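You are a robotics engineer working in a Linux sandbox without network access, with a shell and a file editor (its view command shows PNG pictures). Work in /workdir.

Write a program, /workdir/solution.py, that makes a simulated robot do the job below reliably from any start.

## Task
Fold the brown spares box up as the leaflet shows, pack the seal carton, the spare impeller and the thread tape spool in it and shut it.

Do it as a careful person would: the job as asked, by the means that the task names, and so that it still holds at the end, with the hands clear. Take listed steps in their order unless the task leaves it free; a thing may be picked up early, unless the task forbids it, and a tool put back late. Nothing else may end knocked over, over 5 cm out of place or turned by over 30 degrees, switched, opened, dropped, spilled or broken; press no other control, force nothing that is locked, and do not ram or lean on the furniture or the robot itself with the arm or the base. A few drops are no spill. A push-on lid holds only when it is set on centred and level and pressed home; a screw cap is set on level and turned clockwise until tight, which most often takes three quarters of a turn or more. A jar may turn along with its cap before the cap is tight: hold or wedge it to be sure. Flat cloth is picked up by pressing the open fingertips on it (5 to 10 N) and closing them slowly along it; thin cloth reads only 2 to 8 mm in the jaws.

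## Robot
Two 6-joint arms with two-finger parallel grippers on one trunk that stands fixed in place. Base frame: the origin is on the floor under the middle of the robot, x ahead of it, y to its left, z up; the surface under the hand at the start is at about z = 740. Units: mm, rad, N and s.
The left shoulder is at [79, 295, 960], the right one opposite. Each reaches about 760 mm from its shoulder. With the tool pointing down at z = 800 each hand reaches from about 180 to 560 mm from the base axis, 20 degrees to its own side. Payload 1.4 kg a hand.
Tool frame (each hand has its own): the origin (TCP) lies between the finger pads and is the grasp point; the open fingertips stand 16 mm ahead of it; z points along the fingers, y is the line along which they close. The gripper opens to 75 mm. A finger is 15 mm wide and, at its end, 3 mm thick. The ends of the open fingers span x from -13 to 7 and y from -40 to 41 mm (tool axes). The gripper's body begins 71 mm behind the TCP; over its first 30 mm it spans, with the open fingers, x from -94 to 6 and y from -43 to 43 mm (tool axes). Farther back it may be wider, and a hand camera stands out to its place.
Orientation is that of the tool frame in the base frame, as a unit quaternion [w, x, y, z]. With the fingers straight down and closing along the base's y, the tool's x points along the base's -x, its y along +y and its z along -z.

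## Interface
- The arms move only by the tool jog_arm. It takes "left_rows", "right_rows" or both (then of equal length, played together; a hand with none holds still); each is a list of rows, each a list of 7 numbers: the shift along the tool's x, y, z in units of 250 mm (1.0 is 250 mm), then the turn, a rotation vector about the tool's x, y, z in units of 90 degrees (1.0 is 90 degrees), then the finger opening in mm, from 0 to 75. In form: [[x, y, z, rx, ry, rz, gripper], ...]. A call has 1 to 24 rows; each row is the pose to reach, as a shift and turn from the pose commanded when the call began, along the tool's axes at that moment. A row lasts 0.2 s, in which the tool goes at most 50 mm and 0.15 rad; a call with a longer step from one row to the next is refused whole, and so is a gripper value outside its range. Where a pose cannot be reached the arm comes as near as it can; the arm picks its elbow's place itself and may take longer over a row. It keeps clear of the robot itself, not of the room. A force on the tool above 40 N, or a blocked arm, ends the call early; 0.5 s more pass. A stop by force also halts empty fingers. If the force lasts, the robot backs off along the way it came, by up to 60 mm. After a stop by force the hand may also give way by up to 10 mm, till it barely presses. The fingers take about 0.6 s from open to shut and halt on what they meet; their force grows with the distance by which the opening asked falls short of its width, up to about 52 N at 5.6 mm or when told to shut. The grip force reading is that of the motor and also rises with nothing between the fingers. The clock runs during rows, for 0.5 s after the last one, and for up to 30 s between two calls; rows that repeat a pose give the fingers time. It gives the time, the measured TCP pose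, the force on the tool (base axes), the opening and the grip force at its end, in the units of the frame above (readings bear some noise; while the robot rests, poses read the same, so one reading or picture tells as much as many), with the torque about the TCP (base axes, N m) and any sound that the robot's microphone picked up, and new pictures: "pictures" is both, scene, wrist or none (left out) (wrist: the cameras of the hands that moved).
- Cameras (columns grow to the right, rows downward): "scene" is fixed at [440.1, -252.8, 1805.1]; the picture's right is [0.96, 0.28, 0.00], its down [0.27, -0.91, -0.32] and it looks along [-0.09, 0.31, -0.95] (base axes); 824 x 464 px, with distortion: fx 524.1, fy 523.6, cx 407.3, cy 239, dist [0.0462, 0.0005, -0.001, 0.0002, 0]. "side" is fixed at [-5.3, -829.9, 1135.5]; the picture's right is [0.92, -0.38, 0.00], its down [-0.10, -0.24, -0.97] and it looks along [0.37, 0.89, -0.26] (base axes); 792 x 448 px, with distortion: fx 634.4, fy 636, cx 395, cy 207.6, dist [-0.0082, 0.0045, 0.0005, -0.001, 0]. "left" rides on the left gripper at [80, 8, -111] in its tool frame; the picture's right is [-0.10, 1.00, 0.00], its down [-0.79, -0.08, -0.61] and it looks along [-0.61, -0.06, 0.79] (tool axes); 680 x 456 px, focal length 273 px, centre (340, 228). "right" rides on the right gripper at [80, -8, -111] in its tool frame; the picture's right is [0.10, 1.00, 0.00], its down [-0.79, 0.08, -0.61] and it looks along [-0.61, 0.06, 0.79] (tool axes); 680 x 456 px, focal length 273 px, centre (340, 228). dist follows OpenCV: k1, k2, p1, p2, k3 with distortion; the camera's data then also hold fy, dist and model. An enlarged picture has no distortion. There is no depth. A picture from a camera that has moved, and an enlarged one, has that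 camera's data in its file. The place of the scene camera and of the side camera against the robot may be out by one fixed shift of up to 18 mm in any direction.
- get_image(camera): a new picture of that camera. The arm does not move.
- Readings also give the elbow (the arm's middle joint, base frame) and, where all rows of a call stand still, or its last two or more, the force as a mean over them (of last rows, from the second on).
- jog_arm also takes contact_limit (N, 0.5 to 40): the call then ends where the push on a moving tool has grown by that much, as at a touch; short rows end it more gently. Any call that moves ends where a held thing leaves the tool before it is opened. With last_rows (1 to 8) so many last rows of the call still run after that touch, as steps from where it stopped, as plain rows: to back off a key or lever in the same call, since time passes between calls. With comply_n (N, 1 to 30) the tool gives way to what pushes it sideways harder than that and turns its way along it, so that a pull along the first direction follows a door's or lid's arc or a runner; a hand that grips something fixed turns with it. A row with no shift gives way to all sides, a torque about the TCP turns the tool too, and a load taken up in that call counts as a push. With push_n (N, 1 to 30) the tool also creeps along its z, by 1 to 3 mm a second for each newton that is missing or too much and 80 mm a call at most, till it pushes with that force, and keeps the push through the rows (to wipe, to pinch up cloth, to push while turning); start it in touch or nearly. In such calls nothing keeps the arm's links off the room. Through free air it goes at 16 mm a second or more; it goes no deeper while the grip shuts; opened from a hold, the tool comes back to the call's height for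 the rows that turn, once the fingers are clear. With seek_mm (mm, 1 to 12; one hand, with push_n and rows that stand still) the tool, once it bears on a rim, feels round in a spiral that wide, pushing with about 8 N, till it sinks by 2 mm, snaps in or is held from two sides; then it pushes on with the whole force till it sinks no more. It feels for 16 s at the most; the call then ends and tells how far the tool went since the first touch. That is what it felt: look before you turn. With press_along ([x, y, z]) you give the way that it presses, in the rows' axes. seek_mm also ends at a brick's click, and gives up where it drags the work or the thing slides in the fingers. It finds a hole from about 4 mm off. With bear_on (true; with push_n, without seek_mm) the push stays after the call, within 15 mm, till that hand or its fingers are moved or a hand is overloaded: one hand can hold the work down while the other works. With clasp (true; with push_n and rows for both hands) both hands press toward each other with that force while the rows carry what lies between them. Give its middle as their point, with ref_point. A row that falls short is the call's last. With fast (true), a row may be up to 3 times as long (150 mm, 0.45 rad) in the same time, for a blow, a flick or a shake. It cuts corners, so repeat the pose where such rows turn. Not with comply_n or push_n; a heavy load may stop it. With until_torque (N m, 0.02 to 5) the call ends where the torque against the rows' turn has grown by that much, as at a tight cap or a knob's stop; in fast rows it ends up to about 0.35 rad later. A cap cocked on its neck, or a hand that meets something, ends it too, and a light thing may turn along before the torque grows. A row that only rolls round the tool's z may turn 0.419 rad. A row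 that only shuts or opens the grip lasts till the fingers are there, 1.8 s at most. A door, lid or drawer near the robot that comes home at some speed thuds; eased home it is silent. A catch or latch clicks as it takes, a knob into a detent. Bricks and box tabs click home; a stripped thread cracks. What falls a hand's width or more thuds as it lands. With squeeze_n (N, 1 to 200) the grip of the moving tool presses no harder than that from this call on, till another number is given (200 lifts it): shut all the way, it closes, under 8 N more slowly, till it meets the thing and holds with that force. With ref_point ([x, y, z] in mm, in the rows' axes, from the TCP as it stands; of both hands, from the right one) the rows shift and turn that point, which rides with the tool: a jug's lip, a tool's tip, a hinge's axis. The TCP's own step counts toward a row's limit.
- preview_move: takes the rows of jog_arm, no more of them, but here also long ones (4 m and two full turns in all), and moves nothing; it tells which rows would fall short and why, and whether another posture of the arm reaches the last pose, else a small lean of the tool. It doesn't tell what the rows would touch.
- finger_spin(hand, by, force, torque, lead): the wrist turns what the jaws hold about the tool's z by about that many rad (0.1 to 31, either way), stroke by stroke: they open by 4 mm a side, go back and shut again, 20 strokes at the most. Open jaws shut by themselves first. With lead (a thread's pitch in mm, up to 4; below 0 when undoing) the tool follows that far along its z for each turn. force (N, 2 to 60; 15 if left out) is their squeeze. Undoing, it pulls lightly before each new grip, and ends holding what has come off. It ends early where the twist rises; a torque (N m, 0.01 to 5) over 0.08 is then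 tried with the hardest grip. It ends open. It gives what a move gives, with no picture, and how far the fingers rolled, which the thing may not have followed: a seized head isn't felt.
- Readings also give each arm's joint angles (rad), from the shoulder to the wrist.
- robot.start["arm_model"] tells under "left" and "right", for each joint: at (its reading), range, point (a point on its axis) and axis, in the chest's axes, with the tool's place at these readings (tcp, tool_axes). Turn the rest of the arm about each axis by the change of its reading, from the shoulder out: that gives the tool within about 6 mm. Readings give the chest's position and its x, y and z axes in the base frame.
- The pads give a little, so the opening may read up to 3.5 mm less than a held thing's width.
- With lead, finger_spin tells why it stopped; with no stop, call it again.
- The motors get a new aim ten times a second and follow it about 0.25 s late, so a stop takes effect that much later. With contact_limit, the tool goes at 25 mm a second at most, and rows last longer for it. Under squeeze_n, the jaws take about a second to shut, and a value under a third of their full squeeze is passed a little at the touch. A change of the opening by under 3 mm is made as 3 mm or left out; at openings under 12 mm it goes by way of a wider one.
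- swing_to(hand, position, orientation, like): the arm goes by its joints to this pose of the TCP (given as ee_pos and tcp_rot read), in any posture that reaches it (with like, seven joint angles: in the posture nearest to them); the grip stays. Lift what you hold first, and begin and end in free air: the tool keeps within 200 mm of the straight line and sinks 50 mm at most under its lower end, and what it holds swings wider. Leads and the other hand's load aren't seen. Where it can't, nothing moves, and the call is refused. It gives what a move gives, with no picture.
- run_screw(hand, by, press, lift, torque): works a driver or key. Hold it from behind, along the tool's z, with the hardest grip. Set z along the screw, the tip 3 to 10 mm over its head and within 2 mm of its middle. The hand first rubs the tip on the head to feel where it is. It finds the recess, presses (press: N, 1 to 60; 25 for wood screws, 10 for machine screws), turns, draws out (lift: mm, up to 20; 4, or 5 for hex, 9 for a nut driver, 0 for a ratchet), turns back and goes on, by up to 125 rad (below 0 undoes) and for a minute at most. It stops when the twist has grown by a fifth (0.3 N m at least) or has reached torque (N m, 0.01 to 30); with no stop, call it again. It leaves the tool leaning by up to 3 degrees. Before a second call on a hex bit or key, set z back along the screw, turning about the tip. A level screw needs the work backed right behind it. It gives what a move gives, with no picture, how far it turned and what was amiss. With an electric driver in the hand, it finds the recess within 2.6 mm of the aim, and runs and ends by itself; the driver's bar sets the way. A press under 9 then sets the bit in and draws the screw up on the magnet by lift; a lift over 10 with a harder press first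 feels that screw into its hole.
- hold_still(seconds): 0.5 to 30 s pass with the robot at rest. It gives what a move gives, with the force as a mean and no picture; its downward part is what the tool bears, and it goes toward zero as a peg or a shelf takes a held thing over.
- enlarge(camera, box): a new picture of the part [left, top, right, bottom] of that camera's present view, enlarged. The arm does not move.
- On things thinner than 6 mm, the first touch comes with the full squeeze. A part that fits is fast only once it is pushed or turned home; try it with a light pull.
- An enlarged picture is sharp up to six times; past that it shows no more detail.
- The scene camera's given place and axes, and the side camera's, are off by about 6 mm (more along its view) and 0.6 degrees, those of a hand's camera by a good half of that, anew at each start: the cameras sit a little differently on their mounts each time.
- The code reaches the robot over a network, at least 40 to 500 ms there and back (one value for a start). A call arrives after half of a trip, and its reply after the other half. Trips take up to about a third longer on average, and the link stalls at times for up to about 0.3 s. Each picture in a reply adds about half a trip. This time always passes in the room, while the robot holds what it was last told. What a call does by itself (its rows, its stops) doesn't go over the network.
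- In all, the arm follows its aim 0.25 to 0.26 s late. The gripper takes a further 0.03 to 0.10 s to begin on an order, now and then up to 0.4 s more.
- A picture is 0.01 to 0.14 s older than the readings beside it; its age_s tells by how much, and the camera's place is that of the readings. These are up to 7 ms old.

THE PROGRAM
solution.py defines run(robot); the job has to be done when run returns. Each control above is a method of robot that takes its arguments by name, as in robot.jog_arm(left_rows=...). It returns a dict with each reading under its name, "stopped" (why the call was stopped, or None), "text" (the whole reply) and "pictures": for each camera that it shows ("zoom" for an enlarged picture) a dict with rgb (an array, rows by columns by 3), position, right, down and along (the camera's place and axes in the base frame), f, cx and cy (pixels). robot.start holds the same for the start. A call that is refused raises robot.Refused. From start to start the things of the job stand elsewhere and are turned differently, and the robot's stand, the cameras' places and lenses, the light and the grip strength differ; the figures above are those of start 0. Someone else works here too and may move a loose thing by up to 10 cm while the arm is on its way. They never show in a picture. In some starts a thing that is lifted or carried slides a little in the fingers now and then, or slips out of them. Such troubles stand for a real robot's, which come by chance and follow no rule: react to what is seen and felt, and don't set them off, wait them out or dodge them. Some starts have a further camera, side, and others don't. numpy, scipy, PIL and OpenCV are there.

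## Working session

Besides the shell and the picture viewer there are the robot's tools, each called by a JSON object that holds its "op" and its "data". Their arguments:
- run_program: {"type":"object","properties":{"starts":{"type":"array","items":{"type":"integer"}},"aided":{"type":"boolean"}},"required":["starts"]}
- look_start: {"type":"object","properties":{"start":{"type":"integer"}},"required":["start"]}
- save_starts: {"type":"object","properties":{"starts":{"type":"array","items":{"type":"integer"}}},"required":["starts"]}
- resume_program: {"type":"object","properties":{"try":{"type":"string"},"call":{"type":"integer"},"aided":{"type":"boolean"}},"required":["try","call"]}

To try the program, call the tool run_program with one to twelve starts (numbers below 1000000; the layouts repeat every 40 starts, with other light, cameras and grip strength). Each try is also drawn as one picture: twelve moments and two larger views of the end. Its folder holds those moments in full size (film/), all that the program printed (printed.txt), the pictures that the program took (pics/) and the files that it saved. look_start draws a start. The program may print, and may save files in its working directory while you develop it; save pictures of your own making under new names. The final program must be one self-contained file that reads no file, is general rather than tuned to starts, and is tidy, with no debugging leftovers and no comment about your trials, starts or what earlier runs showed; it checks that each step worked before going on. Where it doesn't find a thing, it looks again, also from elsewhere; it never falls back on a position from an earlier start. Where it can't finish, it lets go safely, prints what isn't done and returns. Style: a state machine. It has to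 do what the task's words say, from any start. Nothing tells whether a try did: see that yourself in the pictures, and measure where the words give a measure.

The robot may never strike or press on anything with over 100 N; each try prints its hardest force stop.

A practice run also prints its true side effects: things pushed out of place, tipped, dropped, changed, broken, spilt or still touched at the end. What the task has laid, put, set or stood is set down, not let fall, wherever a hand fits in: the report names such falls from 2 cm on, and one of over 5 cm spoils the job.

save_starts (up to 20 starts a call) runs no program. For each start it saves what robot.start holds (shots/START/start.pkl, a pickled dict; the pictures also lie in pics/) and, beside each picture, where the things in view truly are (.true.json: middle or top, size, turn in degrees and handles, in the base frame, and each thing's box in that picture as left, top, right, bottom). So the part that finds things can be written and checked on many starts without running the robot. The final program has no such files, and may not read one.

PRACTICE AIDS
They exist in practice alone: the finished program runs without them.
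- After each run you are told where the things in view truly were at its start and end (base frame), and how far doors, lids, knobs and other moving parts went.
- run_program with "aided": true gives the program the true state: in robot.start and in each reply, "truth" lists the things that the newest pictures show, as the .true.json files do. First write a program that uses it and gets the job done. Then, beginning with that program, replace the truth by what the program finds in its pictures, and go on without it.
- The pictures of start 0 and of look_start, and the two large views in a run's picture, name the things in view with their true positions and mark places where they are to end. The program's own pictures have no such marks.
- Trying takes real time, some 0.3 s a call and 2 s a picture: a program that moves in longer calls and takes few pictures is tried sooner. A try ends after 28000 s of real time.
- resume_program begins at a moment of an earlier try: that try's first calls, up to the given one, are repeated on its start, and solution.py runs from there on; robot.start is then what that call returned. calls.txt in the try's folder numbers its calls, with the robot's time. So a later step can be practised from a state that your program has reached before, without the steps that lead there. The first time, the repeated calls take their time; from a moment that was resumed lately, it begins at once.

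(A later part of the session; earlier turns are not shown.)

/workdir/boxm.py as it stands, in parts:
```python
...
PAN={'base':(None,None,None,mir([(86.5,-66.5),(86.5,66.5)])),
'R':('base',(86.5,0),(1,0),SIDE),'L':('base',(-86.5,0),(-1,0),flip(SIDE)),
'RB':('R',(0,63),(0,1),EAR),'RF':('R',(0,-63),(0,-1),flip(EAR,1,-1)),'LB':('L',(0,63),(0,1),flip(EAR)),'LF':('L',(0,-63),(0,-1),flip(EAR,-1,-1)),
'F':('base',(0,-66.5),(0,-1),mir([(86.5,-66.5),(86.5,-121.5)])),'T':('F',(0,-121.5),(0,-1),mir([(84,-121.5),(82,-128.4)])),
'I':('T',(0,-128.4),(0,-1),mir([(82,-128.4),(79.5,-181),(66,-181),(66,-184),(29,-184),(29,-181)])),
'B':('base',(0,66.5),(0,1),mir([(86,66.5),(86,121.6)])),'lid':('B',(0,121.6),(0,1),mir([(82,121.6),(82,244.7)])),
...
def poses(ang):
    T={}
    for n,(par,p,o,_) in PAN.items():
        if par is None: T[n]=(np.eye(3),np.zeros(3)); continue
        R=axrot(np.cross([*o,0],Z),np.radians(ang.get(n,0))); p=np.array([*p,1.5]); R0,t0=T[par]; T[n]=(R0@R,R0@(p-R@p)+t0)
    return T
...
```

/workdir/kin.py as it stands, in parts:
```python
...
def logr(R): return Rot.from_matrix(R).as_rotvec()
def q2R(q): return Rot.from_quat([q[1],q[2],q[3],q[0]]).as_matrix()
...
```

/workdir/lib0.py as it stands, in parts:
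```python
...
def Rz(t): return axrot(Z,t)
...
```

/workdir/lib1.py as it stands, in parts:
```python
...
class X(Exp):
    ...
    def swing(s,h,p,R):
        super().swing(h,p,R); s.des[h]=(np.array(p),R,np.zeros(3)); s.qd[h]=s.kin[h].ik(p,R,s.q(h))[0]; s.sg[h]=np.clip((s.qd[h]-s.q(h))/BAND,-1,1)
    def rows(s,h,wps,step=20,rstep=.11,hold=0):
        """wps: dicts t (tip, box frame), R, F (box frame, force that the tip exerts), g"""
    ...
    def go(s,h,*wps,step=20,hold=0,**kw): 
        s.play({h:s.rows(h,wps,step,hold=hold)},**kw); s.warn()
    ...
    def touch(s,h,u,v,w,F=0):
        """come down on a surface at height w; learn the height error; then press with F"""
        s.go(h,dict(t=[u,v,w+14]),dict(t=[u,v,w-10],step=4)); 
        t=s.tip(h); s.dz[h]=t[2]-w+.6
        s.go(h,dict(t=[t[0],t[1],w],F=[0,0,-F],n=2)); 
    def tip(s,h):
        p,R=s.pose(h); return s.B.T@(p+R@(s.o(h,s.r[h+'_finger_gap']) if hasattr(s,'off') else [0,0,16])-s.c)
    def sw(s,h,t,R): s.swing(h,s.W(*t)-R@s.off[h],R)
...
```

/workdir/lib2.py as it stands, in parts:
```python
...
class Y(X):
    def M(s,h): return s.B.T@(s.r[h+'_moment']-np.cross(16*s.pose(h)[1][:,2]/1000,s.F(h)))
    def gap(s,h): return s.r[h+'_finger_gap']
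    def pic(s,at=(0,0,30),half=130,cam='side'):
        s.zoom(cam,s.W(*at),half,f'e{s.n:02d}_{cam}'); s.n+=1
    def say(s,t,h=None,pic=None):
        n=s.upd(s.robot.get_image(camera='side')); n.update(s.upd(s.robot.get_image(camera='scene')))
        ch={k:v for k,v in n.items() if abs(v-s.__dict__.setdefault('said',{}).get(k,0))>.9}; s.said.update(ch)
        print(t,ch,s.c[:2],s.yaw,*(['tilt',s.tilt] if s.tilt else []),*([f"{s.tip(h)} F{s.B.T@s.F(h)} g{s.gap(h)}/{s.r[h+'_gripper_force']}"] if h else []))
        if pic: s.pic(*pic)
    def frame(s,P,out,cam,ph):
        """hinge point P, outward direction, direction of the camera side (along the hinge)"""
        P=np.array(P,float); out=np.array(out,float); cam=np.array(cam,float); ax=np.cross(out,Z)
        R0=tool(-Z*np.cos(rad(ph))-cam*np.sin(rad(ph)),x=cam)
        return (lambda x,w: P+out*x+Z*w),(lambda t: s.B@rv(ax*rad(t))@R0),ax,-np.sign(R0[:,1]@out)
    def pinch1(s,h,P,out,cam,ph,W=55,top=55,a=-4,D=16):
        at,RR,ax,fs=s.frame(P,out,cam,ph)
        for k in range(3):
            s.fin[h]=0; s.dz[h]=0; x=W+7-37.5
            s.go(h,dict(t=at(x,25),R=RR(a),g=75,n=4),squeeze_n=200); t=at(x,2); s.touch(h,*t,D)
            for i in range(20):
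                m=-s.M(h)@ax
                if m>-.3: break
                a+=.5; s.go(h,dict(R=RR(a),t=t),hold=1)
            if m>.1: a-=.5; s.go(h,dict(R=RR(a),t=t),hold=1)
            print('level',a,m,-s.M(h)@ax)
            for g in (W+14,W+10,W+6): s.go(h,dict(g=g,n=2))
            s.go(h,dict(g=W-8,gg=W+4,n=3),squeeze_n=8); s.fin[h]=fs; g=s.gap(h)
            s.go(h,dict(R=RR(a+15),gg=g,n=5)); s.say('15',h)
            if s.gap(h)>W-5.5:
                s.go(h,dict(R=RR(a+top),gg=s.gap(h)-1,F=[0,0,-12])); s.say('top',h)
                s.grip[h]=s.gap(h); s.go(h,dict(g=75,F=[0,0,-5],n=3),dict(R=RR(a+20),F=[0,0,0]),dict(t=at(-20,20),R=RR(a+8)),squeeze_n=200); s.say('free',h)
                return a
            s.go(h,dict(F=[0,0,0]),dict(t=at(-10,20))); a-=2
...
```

```bash
cd /workdir && python3 - <<'E'
s=open('lib2.py').read()
s=s[:s.index("    def pinch1")]+'''    def prelift(s,h,P,out,cam,ph,W=55,top=42,a=-5,D=16):
        at,RR,ax,fs=s.frame(P,out,cam,ph)
        for k in range(3):
            s.fin[h]=0; s.dz[h]=0; x=W+7-37.5
            s.go(h,dict(t=at(x,25),R=RR(a),g=75,n=4),squeeze_n=200); t=at(x,2); s.touch(h,*t,D); log=[]
            for i in range(24):
                m=-s.M(h)@ax; log.append(round(m,2))
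                if m>-.3 and i: break
                a+=.5 if m<=-.3 else -2; s.go(h,dict(R=RR(a),t=t),hold=1)
            if m>.1: a-=.5; s.go(h,dict(R=RR(a),t=t),hold=1)
            print('level',a,*log[-4:],round(-s.M(h)@ax,2))
            for g in (W+14,W+10,W+6): s.go(h,dict(g=g,n=2))
            s.go(h,dict(g=W-8,gg=W+4,n=3),squeeze_n=8); s.fin[h]=fs; g=s.gap(h)
            s.go(h,dict(R=RR(a+20),gg=g,n=5)); s.say('A',h); ok=s.gap(h)>W-5.5
            s.grip[h]=s.gap(h); s.go(h,dict(g=75,F=[0,0,0],n=3),dict(t=at(W+8-75,10),R=RR(a+4)),squeeze_n=200)
            if ok: break
            a-=2
        else: return None
        s.go(h,dict(t=at(W+8-75,2),R=RR(a+.5),n=2),dict(F=[0,0,-11]),dict(g=W+10,n=3))
        s.go(h,dict(g=W-8,gg=W+9,n=3),squeeze_n=5); g=s.gap(h)
        s.go(h,dict(R=RR(a+15),gg=g,n=3),dict(R=RR(a+top),gg=g-3,F=[0,0,-10])); s.say('B',h)
        s.grip[h]=s.gap(h); s.go(h,dict(g=75,F=[0,0,0],n=3),dict(t=at(-20,20),R=RR(a+15)),dict(t=at(-20,70),R=RR(a+5)),squeeze_n=200); s.say('free'); s.fin[h]=0
        return a
    def hold(s,h,u,v,cam,ph=36,F=11):
        R=s.frame([0,0,0],np.cross(cam,Z),cam,ph)[1](0); s.fin[h]=0; s.dz[h]=0
        s.go(h,dict(t=[u,v,90]+np.array(cam)*30,R=R,g=0),dict(t=[u,v,30])); s.touch(h,u,v,3,F)
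    def unhold(s,h,cam):
        t=s.tip(h); s.go(h,dict(F=[0,0,0]),dict(t=[t[0],t[1],30]),dict(t=t+np.array(cam)*20+[0,0,90]))
'''
open('lib2.py','w').write(s)
E
cat > solution.py <<'E'
import sys; sys.path.insert(0,'/workdir')
from lib2 import *
def run(robot):
    b=Y(robot); L='left'; H='right'
    b.swing('right',[300,-380,950],DOWN)
    b.sw(L,[-110,0,90],b.frame([0,0,0],[-1,0,0],[0,1,0],25)[1](0))
    for s,n in ((-1,'L'),(1,'R')):
        b.go(L,dict(t=[s*110,0,90],g=75))
        if b.prelift(L,[s*86.5,0,0],[s,0,0],[0,1,0],25) is None: return
    V=45
    b.go(L,dict(t=[-100,V+40,110],g=0))
    b.sw(H,[0,-100,120],b.frame([0,0,0],[1,0,0],[0,-1,0],36)[1](0))
    b.hold(H,0,-45,[0,-1,0])
    for s,n in ((-1,'L'),(1,'R')):
        at,RR,ax,fs=b.frame([s*86.5,V,0],[s,0,0],[0,1,0],36); b.dz[L]=0
        b.go(L,dict(t=at(40,100)+[0,30,0],R=RR(-5)),dict(t=at(68,30))); b.touch(L,*at(68,0),0)
        b.go(L,dict(t=at(66,6)),dict(t=at(42,9)),dict(t=at(32,22)),dict(t=at(15,32)),step=7); b.say('push',L,(at(0,20),90))
        for x in (0,-8,-14,-20):
            b.go(L,dict(t=at(x,34),R=RR(-5)),step=7); b.say(x,L)
        b.go(L,dict(t=at(20,40)),dict(t=at(25,100)+[0,30,0])); b.say('free')
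    b.pic()
E
python3 dry.py 13
```

```text
dry ok []
```

{"op": "run_program", "data": {"starts": [13], "aided": true}}

```text
start 13: the program ran to its end; ended at 119 s after 75 calls; force stops 0; side effects: none; picture: runs/026_start13/film.png
truly, at the start (base frame, mm): brown spares box middle [406.0, 45.0, 741.0], turned 13.0 degrees; seal carton middle [405.0, -351.0, 752.0], turned 149.0 degrees; brown spares box inside top [406.0, 47.0, 743.0], turned 13.0 degrees; spare impeller middle [544.0, -158.0, 751.0], turned 3.0 degrees; thread tape spool middle [392.0, -239.0, 749.0], turned 73.0 degrees; brown spares box left side middle [295.0, 19.0, 741.0], turned to -0.0 degrees (shut 90.0, open 0.0); brown spares box left back ear middle [274.0, 109.0, 741.0], turned to 0.0 degrees (shut 90.0, open 0.0); brown spares box left front ear middle [317.0, -71.0, 741.0], turned to -0.0 degrees (shut 90.0, open 0.0); brown spares box back wall middle [385.0, 137.0, 741.0], turned to -0.0 degrees (shut 90.0, open 0.0); brown spares box left lid wing middle [264.0, 203.0, 741.0], turned to 0.0 degrees (shut 90.0, open 0.0); brown spares box front wall middle [428.0, -47.0, 741.0], turned to -0.0 degrees (shut 90.0, open 0.0); brown spares box wall top middle [435.0, -77.0, 741.0], turned to -0.0 degrees (shut 90.0, open 0.0); brown spares box lid middle [364.0, 224.0, 741.0], turned to -0.0 degrees (shut 90.0, open 0.0); brown spares box inner wall middle [442.0, -106.0, 741.0], turned to -0.0 degrees (shut 90.0, open 0.0); brown spares box right side middle [517.0, 71.0, 741.0], turned to -0.0 degrees (shut 90.0, open 0.0); brown spares box right back ear middle [496.0, 161.0, 741.0], turned to 0.0 degrees (shut 90.0, open 0.0)
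truly, at the end (base frame, mm): brown spares box middle [394.0, 45.0, 741.0], turned 14.0 degrees; seal carton middle [405.0, -351.0, 752.0], turned 149.0 degrees; brown spares box inside top [393.0, 46.0, 743.0], turned 14.0 degrees; spare impeller middle [544.0, -158.0, 751.0], turned 3.0 degrees; thread tape spool middle [392.0, -239.0, 749.0], turned 73.0 degrees; brown spares box right side middle [505.0, 72.0, 742.0], turned to 0.1 degrees (shut 90.0, open 0.0); brown spares box right back ear middle [483.0, 162.0, 742.0], turned to 0.3 degrees (shut 90.0, open 0.0); brown spares box right front ear middle [527.0, -18.0, 742.0], turned to 0.2 degrees (shut 90.0, open 0.0); brown spares box back wall middle [371.0, 136.0, 742.0], turned to 0.0 degrees (shut 90.0, open 0.0); brown spares box front wall middle [416.0, -47.0, 742.0], turned to 0.1 degrees (shut 90.0, open 0.0); brown spares box wall top middle [424.0, -77.0, 742.0], turned to -0.0 degrees (shut 90.0, open 0.0); brown spares box right lid wing middle [449.0, 250.0, 742.0], turned to 0.2 degrees (shut 90.0, open 0.0); brown spares box inner wall middle [431.0, -106.0, 742.0], turned to -0.0 degrees (shut 90.0, open 0.0); brown spares box lid middle [350.0, 223.0, 742.0], turned to -0.0 degrees (shut 90.0, open 0.0); brown spares box left side middle [283.0, 18.0, 747.0], turned to 10.4 degrees (shut 90.0, open 0.0); brown spares box left back ear middle [262.0, 108.0, 747.0], turned to 0.2 degrees (shut 90.0, open 0.0)
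truly, parts that move: brown spares box left side turns from 90 (shut) to 0 (open) degrees: -0 at the start, -0 to 21 on the way, 10.4 at the end; brown spares box left back ear turns from 90 (shut) to 0 (open) degrees: 0 at the start, 0 to 0.2 on the way, 0.2 at the end; brown spares box left front ear turns from 90 (shut) to 0 (open) degrees: -0 at the start, -0 to -0 on the way, 0 at the end; brown spares box back wall turns from 90 (shut) to 0 (open) degrees: -0 at the start, -0 to 0.1 on the way, 0 at the end; brown spares box left lid wing turns from 90 (shut) to 0 (open) degrees: 0 at the start, 0 to 0 on the way, 0 at the end; brown spares box front wall turns from 90 (shut) to 0 (open) degrees: -0 at the start, -0 to 0.3 on the way, 0.1 at the end; brown spares box wall top turns from 90 (shut) to 0 (open) degrees: -0 at the start, -0 to -0 on the way, -0 at the end; brown spares box lid turns from 90 (shut) to 0 (open) degrees: -0 at the start, -0.2 to -0 on the way, -0 at the end
0  box [406.  45.] 13.0 tilt 0 {} | l tip[-132.8   31.1  197.3] F[-1.  -0.1 -0.6] | r tip[-153.3 -317.8  224.6] F[-0.8 -0.2 -0.3]
level -2.0 -0.53 -0.54 -0.37 -0.24 -0.24
A {'L': 21.0} [402.  43.] 13.0 [-78.8   4.3   2.5] F[-2.4  1.  16.2] g55.9/7.1
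B {'L': 10.5} [402.  43.] 13.0 [-80.8   3.4   5.5] F[-2.6  1.2 10.6] g45.2/0.0
free {} [402.  43.] 13.0
level -3.5 -0.5 -0.64 -0.32 -0.12 -0.12
A {} [402.  44.] 13.0 [82.9  3.2 -0.4] F[ 1.5 -1.  13.2] g48.8/0.2
level -4.0 -0.46 -0.61 -0.63 -0.24 -0.24
A {} [400.  45.] 14.0 [85.2 -0.1 -0.4] F[ 1.8 -2.5 11.8] g47.5/0.0
level -4.0 -0.62 -0.61 -0.4 -0.15 -0.15
A {} [397.  45.] 14.0 [86.5  3.9 -0.5] F[ 1.3 -1.  12.4] g46.8/0.1
```

```bash
cd /workdir
python3 - <<'E'
import pickle,cv2,numpy as np
I=[]
for s in (13,3,17,22,30,9):
    st=pickle.load(open(f'shots/{s}/start.pkl','rb'))
    P=st['pictures']['left' if s%2 else 'right']; I.append(cv2.resize(P['rgb'][...,::-1],(520,349),interpolation=cv2.INTER_AREA)); print({k:v for k,v in P.items() if k not in('rgb','position','right','down','along')})
cv2.imwrite('m.png',np.vstack([np.hstack(I[:3]),np.hstack(I[3:])]))
E
```

```text
{'f': 273.4, 'cx': 340.0, 'cy': 228.0, 'age_s': 0.071}
{'f': 273.4, 'cx': 340.0, 'cy': 228.0, 'age_s': 0.041}
{'f': 273.4, 'cx': 340.0, 'cy': 228.0, 'age_s': 0.111}
{'f': 273.4, 'cx': 340.0, 'cy': 228.0, 'age_s': 0.118}
{'f': 273.4, 'cx': 340.0, 'cy': 228.0, 'age_s': 0.018}
{'f': 273.4, 'cx': 340.0, 'cy': 228.0, 'age_s': 0.039}
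```

View /workdir/m.png

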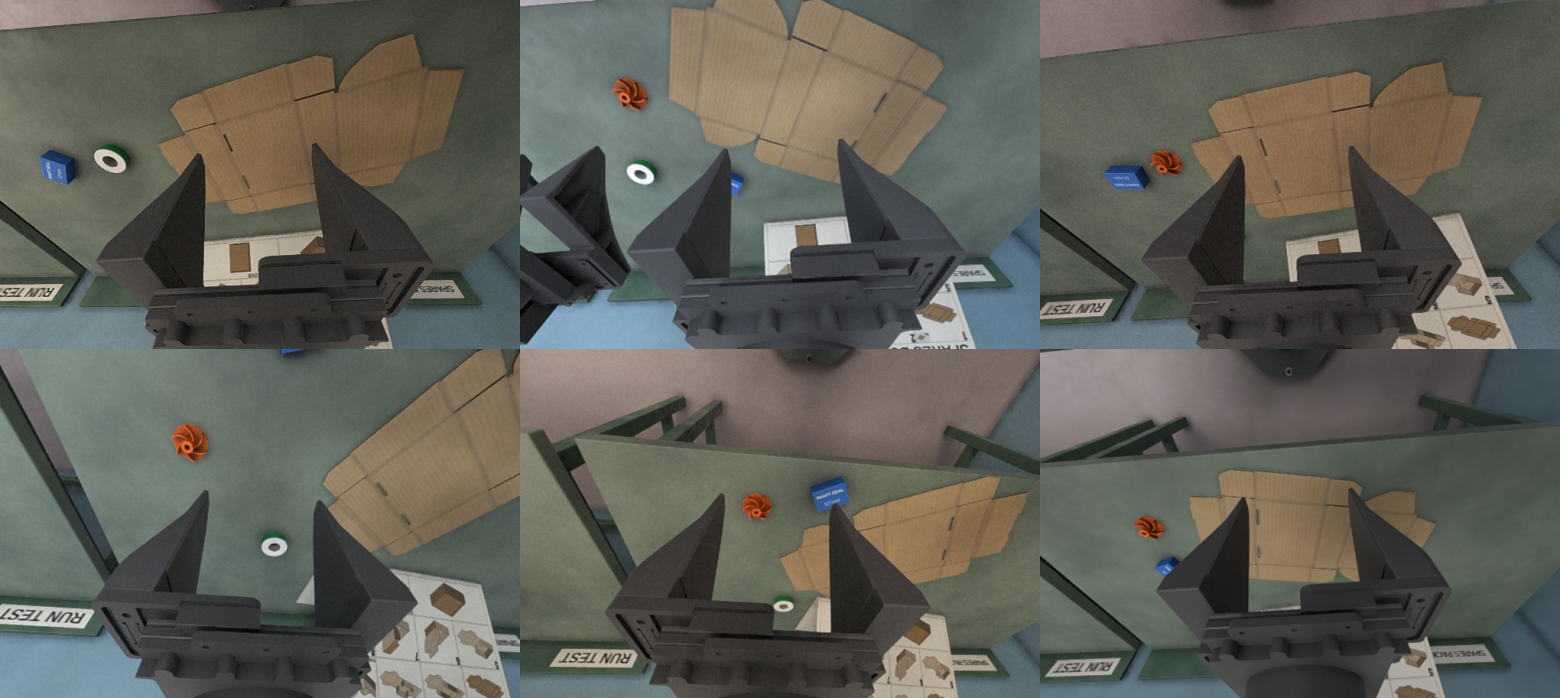

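```bash
cd /workdir && python3 - <<'E'
import pickle,cv2,numpy as np
from kin import *
np.set_printoptions(precision=3,suppress=True)
I=[]
for s,h in ((13,'left'),(22,'right')):
    st=pickle.load(open(f'shots/{s}/start.pkl','rb')); P=st['pictures'][h]; R=q2R(st[h+'_tcp_rot']); p=np.array(st[h+'_ee_pos'])
    C=np.array([P['right'],P['down'],P['along']])@R; c=R.T@(P['position']-p); print(c,C.tolist(),st[h+'_finger_gap'])
    im=cv2.resize(np.clip(P['rgb'][150:380,100:600,::-1]*1.7,0,255).astype('u1'),None,fx=3,fy=3,interpolation=cv2.INTER_CUBIC)
    for sg in (-1,1):
        pts=np.array([(x,sg*37.5,z) for x,z in [(6,-54),(6,16),(-5,16),(-47,-27),(-67,-39),(-95,-47)]]); d=(pts-c)@C.T; uv=(d[:,:2]/d[:,2:]*P['f']+[340,228]-[100,150])*3
        cv2.polylines(im,[uv.astype('i4')],0,(0,255,255))
    I.append(im)
cv2.imwrite('m.png',np.vstack(I))
fs=[]
for s in range(40):
    st=pickle.load(open(f'shots/{s}/start.pkl','rb')); fs.append([(st['pictures'][h]['f'],st['pictures'][h]['rgb'].shape[:2],st[h+'_finger_gap']) for h in('left','right')])
print(set(sum(fs,[])))
E
```

```text
[  80.352    8.397 -110.529] [[-0.09851962078796346, 0.9951018453612474, 0.001493880328513101], [-0.7877311729453681, -0.0771310599477411, -0.6111777063681663], [-0.6081348045691042, -0.06143349599658407, 0.7914656057222798]] 75.0
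[  80.694   -7.351 -111.025] [[0.0965027443506017, 0.9953223359979521, 0.0004666865996412061], [-0.7875747520544631, 0.07662553134043588, -0.6113265231225838], [-0.6085437390126979, 0.05865698437428126, 0.7914179716765098]] 75.0
{(273.4, (456, 680), 74.9), (273.4, (456, 680), 75.1), (273.4, (456, 680), 75.0), (273.4, (456, 680), 75.2)}
```

View /workdir/m.png

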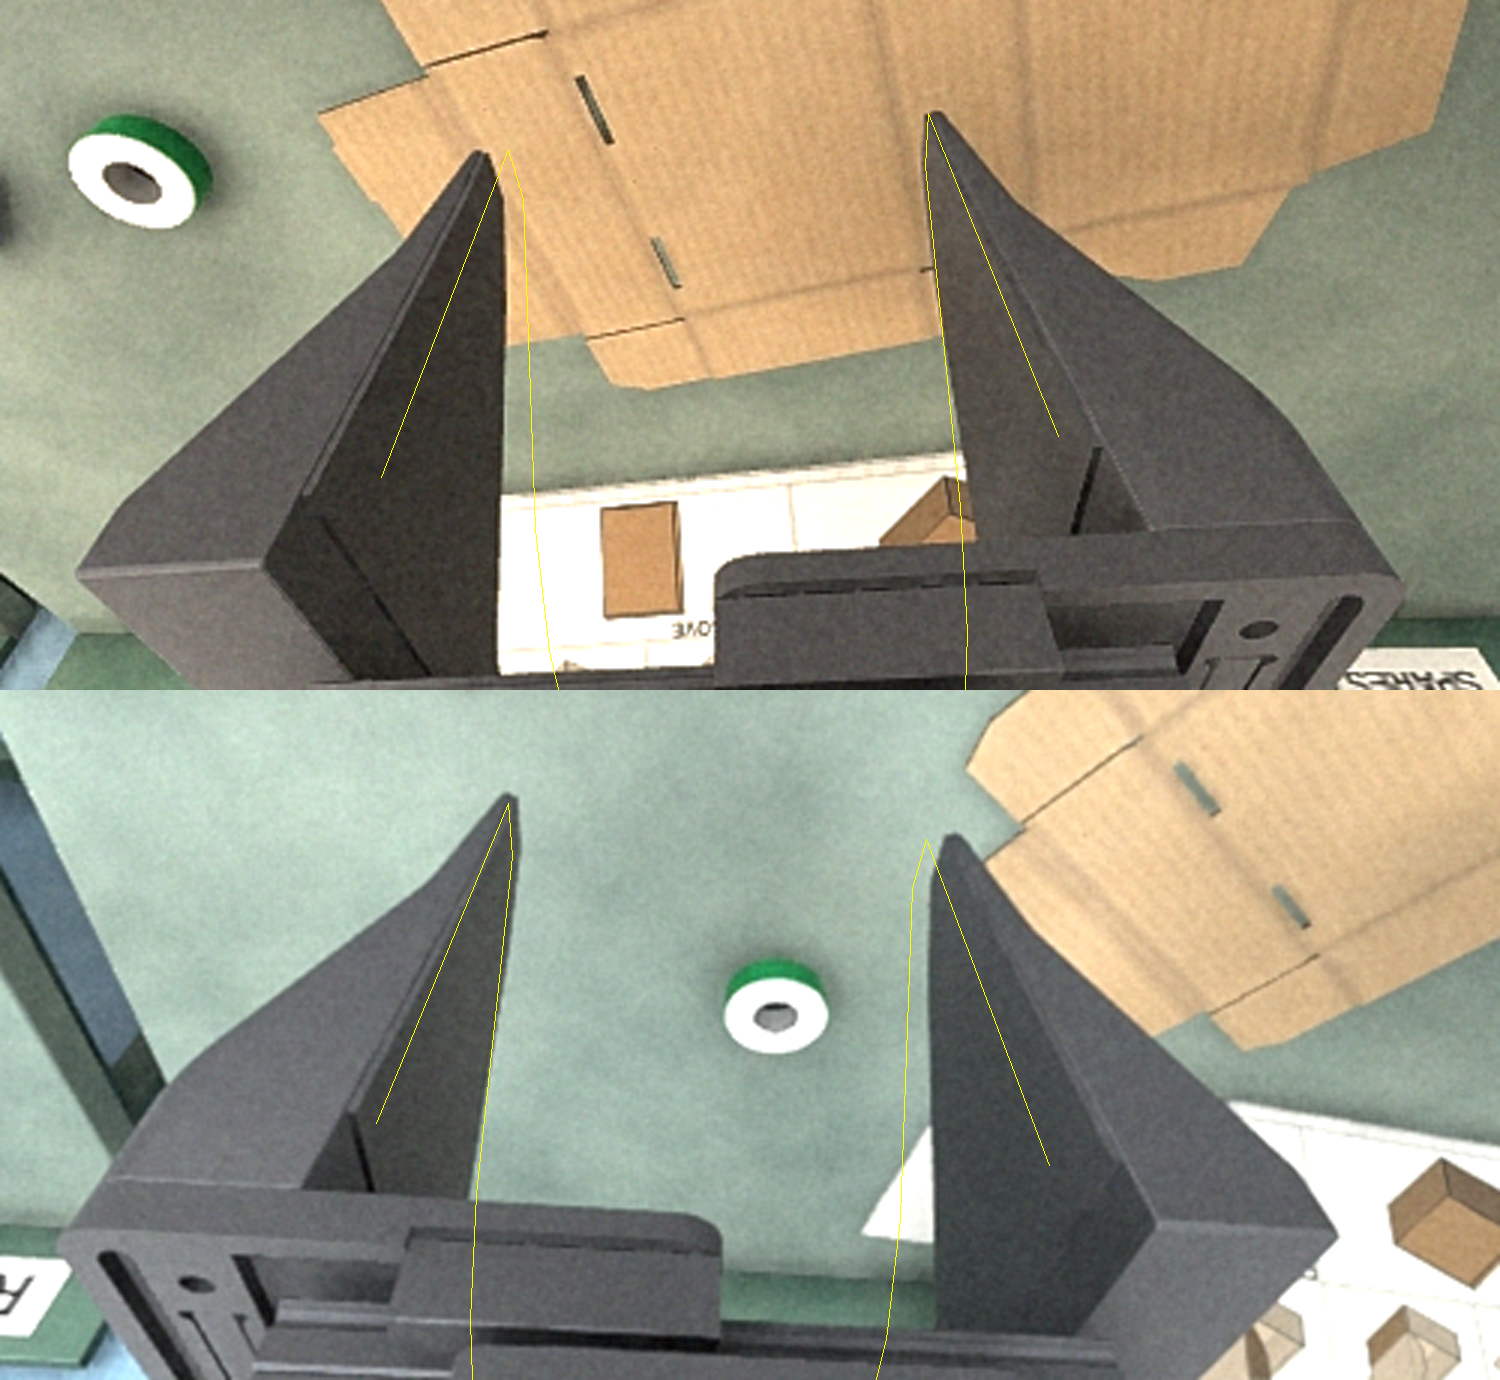

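```bash
cd /workdir && cat > tips.py <<'E'
import pickle,cv2,numpy as np
from kin import *
np.set_printoptions(precision=2,suppress=True,linewidth=200)
def tipfind(rgb,uv):
    x,y=int(uv[0])-25,int(uv[1])-20; w=cv2.resize(cv2.GaussianBlur(rgb[y:y+60,x:x+50].astype('f4'),(0,0),.6),None,fx=4,fy=4,interpolation=cv2.INTER_CUBIC).max(2)
    lo=np.percentile(w[-40:],15); hi=np.percentile(w[:60],30); m=(w<(lo+hi)/2).astype('u1')
    n,lab,stt,_=cv2.connectedComponentsWithStats(cv2.morphologyEx(m,cv2.MORPH_OPEN,np.ones((7,7))))
    k=1+np.argmax(stt[1:,4]); ys,xs=np.nonzero(lab==k); t=ys.min(); s=ys<t+8
    return np.array([x+(xs[s].mean()+.5)/4-.5,y+(t+.5)/4-.5]),hi/lo
if __name__=='__main__':
  for h in('left','right'):
    out=[];ims=[]
    for s in range(40):
        st=pickle.load(open(f'shots/{s}/start.pkl','rb')); P=st['pictures'][h]; R=q2R(st[h+'_tcp_rot']); p=np.array(st[h+'_ee_pos'])
        C=np.array([P['right'],P['down'],P['along']])@R; c=R.T@(P['position']-p); row=[]; ok=True; im=[]
        for sg in(-1,1):
            d=C@([5,sg*38.5,16]-c); uv=d[:2]/d[2]*P['f']+[340,228]; t,ct=tipfind(P['rgb'],uv); row+=list(t-uv); ok&=ct>1.5 and abs(t-uv).max()<17
            g=cv2.getRectSubPix(P['rgb'],(48,60),(t[0],t[1]+20)).max(2).astype('f4'); im.append((g-np.percentile(g,10))/(np.percentile(g,70)-np.percentile(g,10)))
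        if ok: out.append(row+list(c)); ims.append(np.hstack(im))
    out=np.array(out); print(h,len(out),np.median(out,0),out.mean(0),out.std(0),'width sd',(out[:,2]-out[:,0]).std(),(out[:,3]-out[:,1]).std())
    cv2.imwrite(f'/tmp/{h}.png',cv2.resize(np.clip(np.median(ims,0)*200,0,255).astype('u1'),None,fx=8,fy=8,interpolation=cv2.INTER_CUBIC))
  cv2.imwrite('m.png',np.hstack([cv2.imread(f'/tmp/{h}.png') for h in('left','right')]))
E
python3 tips.py
```

```text
left 39 [  -3.02   -2.25    2.44   -2.61   80.61    8.   -110.52] [  -2.61   -1.87    1.33   -2.68   80.54    7.95 -110.49] [4.32 4.12 5.42 4.18 0.5  0.49 0.18] width sd 4.61020666335365 1.3799680547525823
right 37 [  -1.27   -1.68    1.91   -1.09   80.57   -7.85 -111.01] [  -1.31   -1.11    2.66   -0.65   80.49   -7.81 -110.98] [3.82 4.08 4.08 3.99 0.52 0.54 0.19] width sd 4.579115900033414 0.6694663768274325
```

View /workdir/m.png

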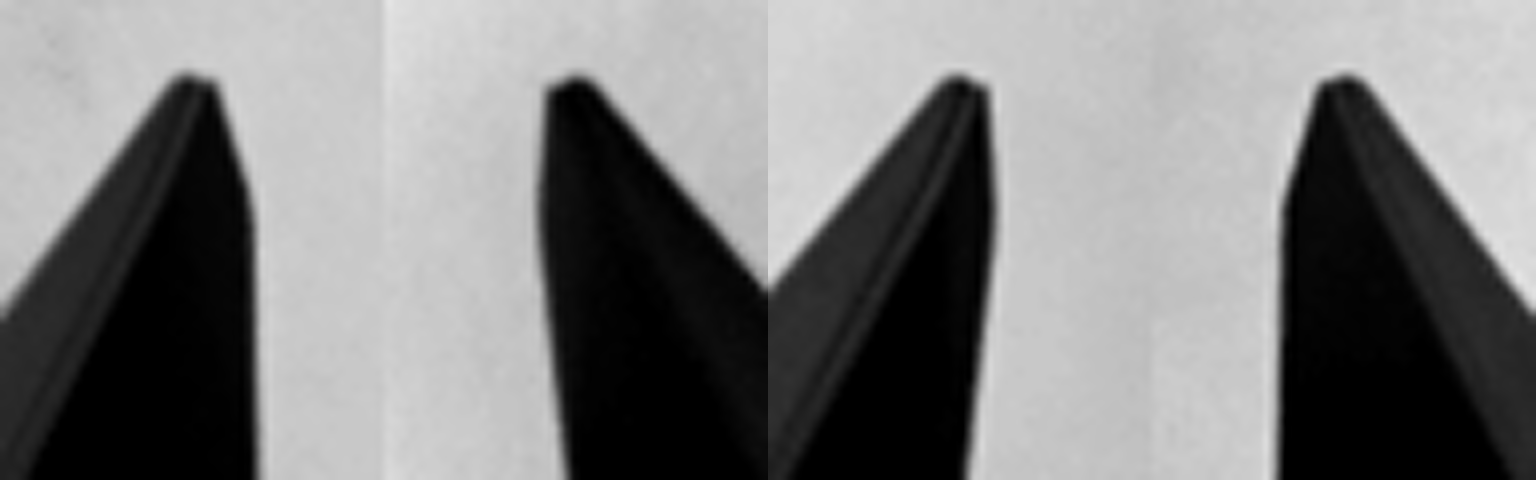

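```bash
cd /workdir
cat > vis.py <<'E'
from boxm import *
from scipy.ndimage import map_coordinates
from tips import tipfind
from scipy.optimize import least_squares
class View:
    def __init__(s,P):
        s.rgb=P['rgb']; s.C=np.array([P['right'],P['down'],P['along']],float); s.C=Rot.from_matrix(s.C).as_matrix(); s.pos=np.array(P['position'],float)
        s.f=np.array([P['f'],P.get('fy',P['f'])]); s.c=np.array([P['cx'],P['cy']])-.5; s.k=P.get('dist'); s.mask=None
        im=cv2.GaussianBlur(s.rgb.astype('f4'),(0,0),.8); s.card=im[...,0]-im[...,2]; s.val=im.max(2)
    def pix(s,d):
        ab=d[...,:2]/np.maximum(d[...,2:],1)
        if s.k is not None:
            r2=(ab**2).sum(-1,keepdims=True); a,b=ab[...,:1],ab[...,1:]; k=s.k
            ab=ab*(1+k[0]*r2+k[1]*r2*r2)+np.concatenate([2*k[2]*a*b+k[3]*(r2+2*a*a),k[2]*(r2+2*b*b)+2*k[3]*a*b],-1)
        return ab*s.f+s.c
    def proj(s,X): return s.pix((X-s.pos)@s.C.T)
def mount(P,p,R):
    """true camera place in the tool frame, from the open fingertips"""
    v=View(P); C=v.C@R; c=R.T@(v.pos-p); T=np.array([[5.7,-39.55,16.5],[5.7,39.55,16.5]])
    pr=lambda c: v.pix((T-c)@C.T)
    f=[tipfind(P['rgb'],u) for u in pr(c)]; uv=np.array([x[0] for x in f])-.5*0
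    r=least_squares(lambda c:(pr(c)+.5-uv).ravel(),c)
    return r.x-c,np.abs(r.fun).max(),min(x[1] for x in f)
def samples(step=5):
    out={}
    for n,v in PAN.items():
        P=np.array(v[3],float); Q=np.roll(P,-1,0); sg=np.sign(np.sum(P[:,0]*Q[:,1]-P[:,1]*Q[:,0])); r=[]
        for a,b in zip(P,Q):
            L=np.linalg.norm(b-a); d=(b-a)/L
            if L>6: r+=[[*(a+d*t),sg*d[1],-sg*d[0]] for t in np.linspace(3,L-3,int(L/step)+1)]
        out[n]=np.array(r)
    return out
SAMP=samples()
def handmask(v,g,grow=7):
    p,R=v.tool; m=np.zeros(v.rgb.shape[:2],'u1')
    for sg in(-1,1):
        pts=np.array([(x,sg*(g/2+y),z) for x,y,z in [(6,0,16),(6,3,16),(-5,0,16),(-47,0,-27),(-95,0,-47),(10,30,-35),(14,42,-58),(14,0,-58),(-95,40,-54),(10,42,-85)]])
        cv2.fillConvexPoly(m,cv2.convexHull(v.proj(pts@R.T+p).astype('i4')),1)
    pts=np.array([(x,y,z) for x in(-95,14) for y in(-60,60) for z in(-54,-100)]); cv2.fillConvexPoly(m,cv2.convexHull(v.proj(pts@R.T+p).clip(-3000,3000).astype('i4')),1)
    return cv2.dilate(m,np.ones((2*grow+1,2*grow+1)))
def outline(v,Rb,tb,ang):
    """visible silhouette samples: panel name list, panel-frame points, normals in the picture"""
    T=poses(ang); eye=Rb.T@(v.pos-tb); H,W=v.card.shape; m=np.zeros((H,W),'u1'); rows=[]
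    for i,(n,(R,t)) in enumerate(T.items()):
        z=3. if (R.T@(eye-t))[2]>1.5 else 0.; w=lambda xy: (np.c_[xy,np.full(len(xy),z)]@R.T+t)@Rb.T+tb
        d=(w(np.vstack([PAN[n][3]]))-v.pos)@v.C.T
        if d[:,2].max()<25: continue
        if d[:,2].min()<25:
            e=[]
            for a,b in zip(d,np.roll(d,-1,0)):
                if a[2]>=25: e.append(a)
                if (a[2]>=25)!=(b[2]>=25): e.append(a+(b-a)*(25-a[2])/(b[2]-a[2]))
            d=np.array(e)
        cv2.fillPoly(m,[(v.pix(d)*8).clip(-2e5,2e5).astype('i4')],1,shift=3)
        S=SAMP[n]; X=w(S[:,:2]); uv=v.proj(X); tg=v.proj(w(S[:,:2]+S[:,[3,2]]*[-1,1]))-uv; o=v.proj(w(S[:,:2]+S[:,2:]))-uv
        nr=np.c_[tg[:,1],-tg[:,0]]; nr/=np.linalg.norm(nr,axis=1,keepdims=True)+1e-9; sc=(nr*o).sum(1); nr*=np.sign(sc)[:,None]
        rows.append(np.c_[np.full(len(S),i),S[:,:2],np.full(len(S),z),uv,nr][((X-v.pos)@v.C[2]>30)&(np.abs(sc)>.12)])
    A=np.vstack(rows); A=A[(A[:,4]>6)&(A[:,4]<W-7)&(A[:,5]>6)&(A[:,5]<H-7)]
    at=lambda im,k: im[tuple(np.round(A[:,4:6]+k*A[:,6:]).astype(int)[:,::-1].T)]
    ok=(at(m,2.5)==0)&(at(m,5)==0)&(at(m,-3)==1)
    if v.mask is not None: ok&=at(v.mask,0)==0
    return A[ok]
def seek(v,A,rng):
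    k=np.arange(-rng-2,rng+3); P=A[:,None,4:6]+k[None,:,None]*A[:,None,6:]; co=[P[...,1],P[...,0]]
    c=map_coordinates(v.card,co,order=1,mode='nearest'); g=c[:,:-2]-c[:,2:]; g[:,[0,-1]]*=.999
    if v.mask is not None: g[map_coordinates(v.mask,co,order=0,mode='nearest')[:,1:-1]>0]=0
    k=k[1:-1]; sc=(g*np.exp(-.35*(k/rng)**2))[:,1:-1]; j=sc.argmax(1)+1; i=np.arange(len(A)); a,b,c=g[i,j-1],g[i,j],g[i,j+1]
    return k[j]+np.clip(.5*(a-c)/np.minimum(a-2*b+c,-1e-6),-.5,.5),b
def world(A,Rb,tb,ang):
    T=list(poses(ang).values()); R=np.array([x[0] for x in T])[A[:,0].astype(int)]; t=np.array([x[1] for x in T])[A[:,0].astype(int)]
    return (np.einsum('nij,nj->ni',R,A[:,1:4])+t)@Rb.T+tb
def fit(v,Rb,tb,ang,free=(),sd=(.06,12,15),ranges=(40,25,14,8,5,3,3),pivot=None):
    """box pose (Rb,tb) in the view's frame"""
    pv=tb if pivot is None else pivot; x=np.zeros(6+len(free)); S=np.r_[np.broadcast_to(sd[0],3),np.broadcast_to(sd[1],3),np.full(len(free),sd[2])]
    def st(x): Q=rv(x[:3]); return Q@Rb,Q@(tb-pv)+pv+x[3:6],{**ang,**{n:ang.get(n,0)+d for n,d in zip(free,x[6:])}}
    for rng in ranges:
        A=outline(v,*st(x))
        if len(A)<15: return None
        d,g=seek(v,A,rng); thr=max(6,.3*np.percentile(g,70)); ok=g>thr; B=A[ok]; d=d[ok]
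        if len(B)<15: return None
        J=np.array([((v.proj(world(B,*st(x+e)))-B[:,4:6])*B[:,6:]).sum(1) for e in np.diag(S*1e-3)]).T*1e3; y=np.zeros(len(x)); s=max(rng/4,.6)
        for k in (3,2,1,1,1):
            w=1/(1+((d-J@y)/(s*k))**2)**2/(s*s*6); Hs=J.T@(J*w[:,None])+np.eye(len(x)); y=np.linalg.solve(Hs,J.T@(w*d)-x/S)
        x=x+y*S; res=d-J@y
    inl=np.abs(res)<1.3
    return dict(R=st(x)[0],t=st(x)[1],ang=st(x)[2],n=int(inl.sum()),frac=inl.sum()/len(A),rms=res[inl].std(),A=A,sd=np.sqrt(np.diag(np.linalg.inv(Hs)))*S,pts=B[inl],uv=B[inl,4:6]+d[inl,None]*B[inl,6:])
def draw(v,f,sc=1):
    im=cv2.resize(np.clip(v.rgb[...,::-1]*(110/v.rgb.mean())**.7,0,255).astype('u1'),None,fx=sc,fy=sc)
    if f:
        for u in v.proj(world(f['A'],f['R'],f['t'],f['ang'])): cv2.circle(im,tuple(((u+.5)*sc-.5).round().astype(int).tolist()),1,(0,0,255),-1)
        for u in f['uv']: cv2.circle(im,tuple(((u+.5)*sc-.5).round().astype(int).tolist()),1,(0,255,255),-1)
    return im
if __name__=='__main__':
    import json,time
    I=[]
    for s in range(40):
        st=pickle.load(open(f'shots/{s}/start.pkl','rb')); b=[x for x in json.load(open(f'shots/{s}/pics/000_scene.true.json'))['things'] if x['name']=='brown spares box'][0]
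        h='left'; P=st['pictures'][h]; p,R=np.array(st[h+'_ee_pos']),q2R(st[h+'_tcp_rot']); dc,e,ct=mount(P,p,R); v=View(P); v.pos+=R@dc; v.tool=(p,R); v.mask=handmask(v,75)
        Rb=Rz(np.radians(b['yaw'])); tb=np.array([*b['centre'][:2],740.]); t0=time.time(); f=fit(v,Rb,tb,{},pivot=p)
        if f:
            Q=Rb@f['R'].T; tip=p+16*R[:,2]; print(s,dc,round(e,1),'n',f['n'],round(f['frac'],2),round(f['rms'],2),'rot',np.degrees(logr(Q)),'tip',Q@(tip-f['t'])+tb-tip,round(time.time()-t0,2))
        if s in(0,3,8,13,22,30): I.append(cv2.resize(draw(v,f),(520,349),interpolation=cv2.INTER_AREA))
    cv2.imwrite('m.png',np.vstack([np.hstack(I[:3]),np.hstack(I[3:])]))
E
python3 vis.py
```

```text
0 [ 2.9  -0.36  2.72] 0.6 n 197 0.99 0.41 rot [ 1.8   1.32 -3.24] tip [ 0.83  5.1  -1.31] 0.05
1 [-2.04 -2.37  1.1 ] 0.3 n 173 0.97 0.4 rot [-1.64 -2.94 -1.6 ] tip [  0.08 -13.64  -3.64] 0.05
2 [-0.34 -3.36  3.4 ] 0.4 n 138 0.97 0.41 rot [1.45 0.96 2.1 ] tip [ 7.37 -2.73 -4.38] 0.05
3 [-4.48 -1.59  1.88] 0.1 n 216 0.9 0.42 rot [0.75 1.14 3.05] tip [-1.02  0.98 -2.65] 0.05
4 [ 1.3   2.09 -6.62] 0.4 n 141 1.0 0.39 rot [-0.87 -2.03  0.29] tip [  6.74 -12.49  -3.  ] 0.04
5 [-1.99  1.62 -1.85] 0.1 n 133 0.92 0.32 rot [-0.62  1.5   1.98] tip [ 3.69  2.62 -1.32] 0.04
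6 [-0.04  0.65  3.02] 0.4 n 229 0.91 0.42 rot [-0.45 -0.36  0.55] tip [ 0.83 -2.9  -0.38] 0.05
7 [-2.54 -1.4   5.89] 0.8 n 155 1.0 0.39 rot [0.13 0.75 2.25] tip [-3.92 10.27 -4.05] 0.05
8 [-4.2  -4.95  1.31] 0.6 n 151 0.92 0.41 rot [ 1.59 -1.75 -0.62] tip [ 1.21  1.7  -1.65] 0.05
9 [ 0.34  2.78 -7.17] 0.3 n 98 0.98 0.25 rot [-0.19 -0.42  1.38] tip [-1.76  4.3  -6.01] 0.04
10 [-1.2  -1.79  1.5 ] 0.1 n 190 0.98 0.4 rot [ 1.6  -2.06 -2.54] tip [ 2.67  0.5  -5.  ] 0.05
11 [-10.14  -0.35   6.7 ] 10.2 n 163 0.95 0.45 rot [ 1.26  2.95 -2.65] tip [-3.56  7.48  2.98] 0.05
12 [ 1.9  -3.81 -5.98] 0.3 n 134 0.99 0.28 rot [-0.69 -4.76  2.4 ] tip [  3.91 -10.06   0.57] 0.05
13 [-3.14  1.98  4.39] 0.3 n 212 0.89 0.42 rot [-1.3  -1.94  1.75] tip [-1.38 -5.09 -2.21] 0.05
14 [ 1.12 -5.26  4.22] 1.1 n 181 0.96 0.36 rot [ 2.57  3.63 -0.33] tip [ 4.62 15.42 -3.72] 0.05
15 [-5.04  1.6   1.83] 0.0 n 197 0.96 0.42 rot [ 2.05 -2.06  1.98] tip [ 0.9   1.15 -2.29] 0.05
16 [-1.82 -1.71  0.66] 0.1 n 222 0.95 0.39 rot [ 0.75 -0.91  5.75] tip [ 1.36 -0.13 -1.22] 0.05
17 [0.79 3.53 1.94] 0.2 n 219 0.93 0.46 rot [ 0.36 -0.97  0.32] tip [ 1.21 -0.37 -1.22] 0.05
18 [-2.21  2.72 -2.33] 0.2 n 228 0.92 0.42 rot [-1.12  1.5  -0.51] tip [-0.74  2.19 -0.06] 0.05
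19 [ 2.22 -1.06 -3.1 ] 1.0 n 158 0.97 0.31 rot [ 0.98 -1.87 -1.75] tip [ 2.69 -1.45 -5.75] 0.06
20 [ 3.94  3.28 -4.12] 0.3 n 155 0.95 0.39 rot [ 2.03  3.25 -0.77] tip [ 4.04 13.75 -2.4 ] 0.05
21 [-2.07  1.74 -5.59] 0.2 n 215 0.98 0.51 rot [ 2.87 -0.41 -0.65] tip [ 4.22  3.89 -2.14] 0.06
22 [ 2.02 -1.09 -1.91] 0.3 n 165 0.93 0.33 rot [ 3.51  0.71 -1.54] tip [ 5.35 11.38 -3.56] 0.05
23 [ 3.66 -0.43 -6.84] 1.5 n 181 0.94 0.38 rot [-1.27  1.65  0.33] tip [ 3.04  3.59 -8.01] 0.05
24 [-1.71 -0.4   0.45] 0.6 n 195 0.96 0.42 rot [-2.03 -3.11  1.76] tip [ 2.01 -5.86 -1.39] 0.05
25 [-2.51 -0.31  5.41] 0.5 n 232 0.95 0.36 rot [ 0.74 -2.09 -0.56] tip [ 1.28 -1.13 -1.39] 0.05
26 [-5.67  0.94  5.46] 2.5 n 181 0.93 0.43 rot [ 1.83 -0.53 -3.86] tip [-2.6   7.39  2.89] 0.05
27 [ 1.83  2.76 -3.76] 0.5 n 217 0.94 0.41 rot [ 2.62 -1.33 -1.02] tip [ 0.95  3.98 -0.92] 0.05
28 [-3.04  3.89  1.26] 0.3 n 103 0.98 0.24 rot [-1.51  1.28  3.43] tip [-7.45  0.02 -5.05] 0.04
29 [ 5.61 -1.05 -2.5 ] 0.1 n 151 0.99 0.27 rot [2.48 0.95 1.25] tip [-3.11  3.15 -4.97] 0.05
30 [-4.34 -1.56  5.91] 0.3 n 115 0.97 0.23 rot [ 0.17  0.75 -0.88] tip [-0.4  -3.4  -2.51] 0.04
31 [-1.72 -0.81 -2.92] 0.2 n 138 0.93 0.3 rot [2.98 1.   4.8 ] tip [ 3.43  1.99 -0.88] 0.04
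32 [ 0.56  2.06 -1.82] 0.3 n 204 0.96 0.4 rot [-0.53 -0.58  2.1 ] tip [ 1.36 -4.44 -0.96] 0.05
33 [ 1.98 -0.59  2.72] 0.6 n 134 1.0 0.32 rot [2.49 2.05 0.51] tip [ 3.84 13.44 -3.49] 0.05
34 [ 5.65  5.17 -5.43] 0.1 n 115 0.99 0.28 rot [ 2.48  0.33 -0.39] tip [-0.61  6.65 -6.69] 0.04
35 [ 1.55 -1.53 -5.26] 0.5 n 169 0.95 0.39 rot [-2.4  -1.48 -0.69] tip [-1.   -0.92 -2.12] 0.04
36 [ 2.28 -0.22  1.19] 0.7 n 162 0.98 0.49 rot [1.02 1.47 1.45] tip [ 5.17  4.09 -0.52] 0.04
37 [ 6.71  4.9  -5.53] 0.1 n 171 0.99 0.42 rot [-1.47  1.65  2.6 ] tip [ 0.64 -2.13 -0.52] 0.04
38 [-6.21 -2.23  5.13] 0.2 n 211 0.89 0.35 rot [-3.93 -6.01 -0.1 ] tip [ -0.35 -16.46  -0.66] 0.05
39 [-2.77  0.84 -2.1 ] 0.2 n 164 0.91 0.39 rot [0.05 0.71 2.71] tip [-1.34  1.74 -2.7 ] 0.05
```

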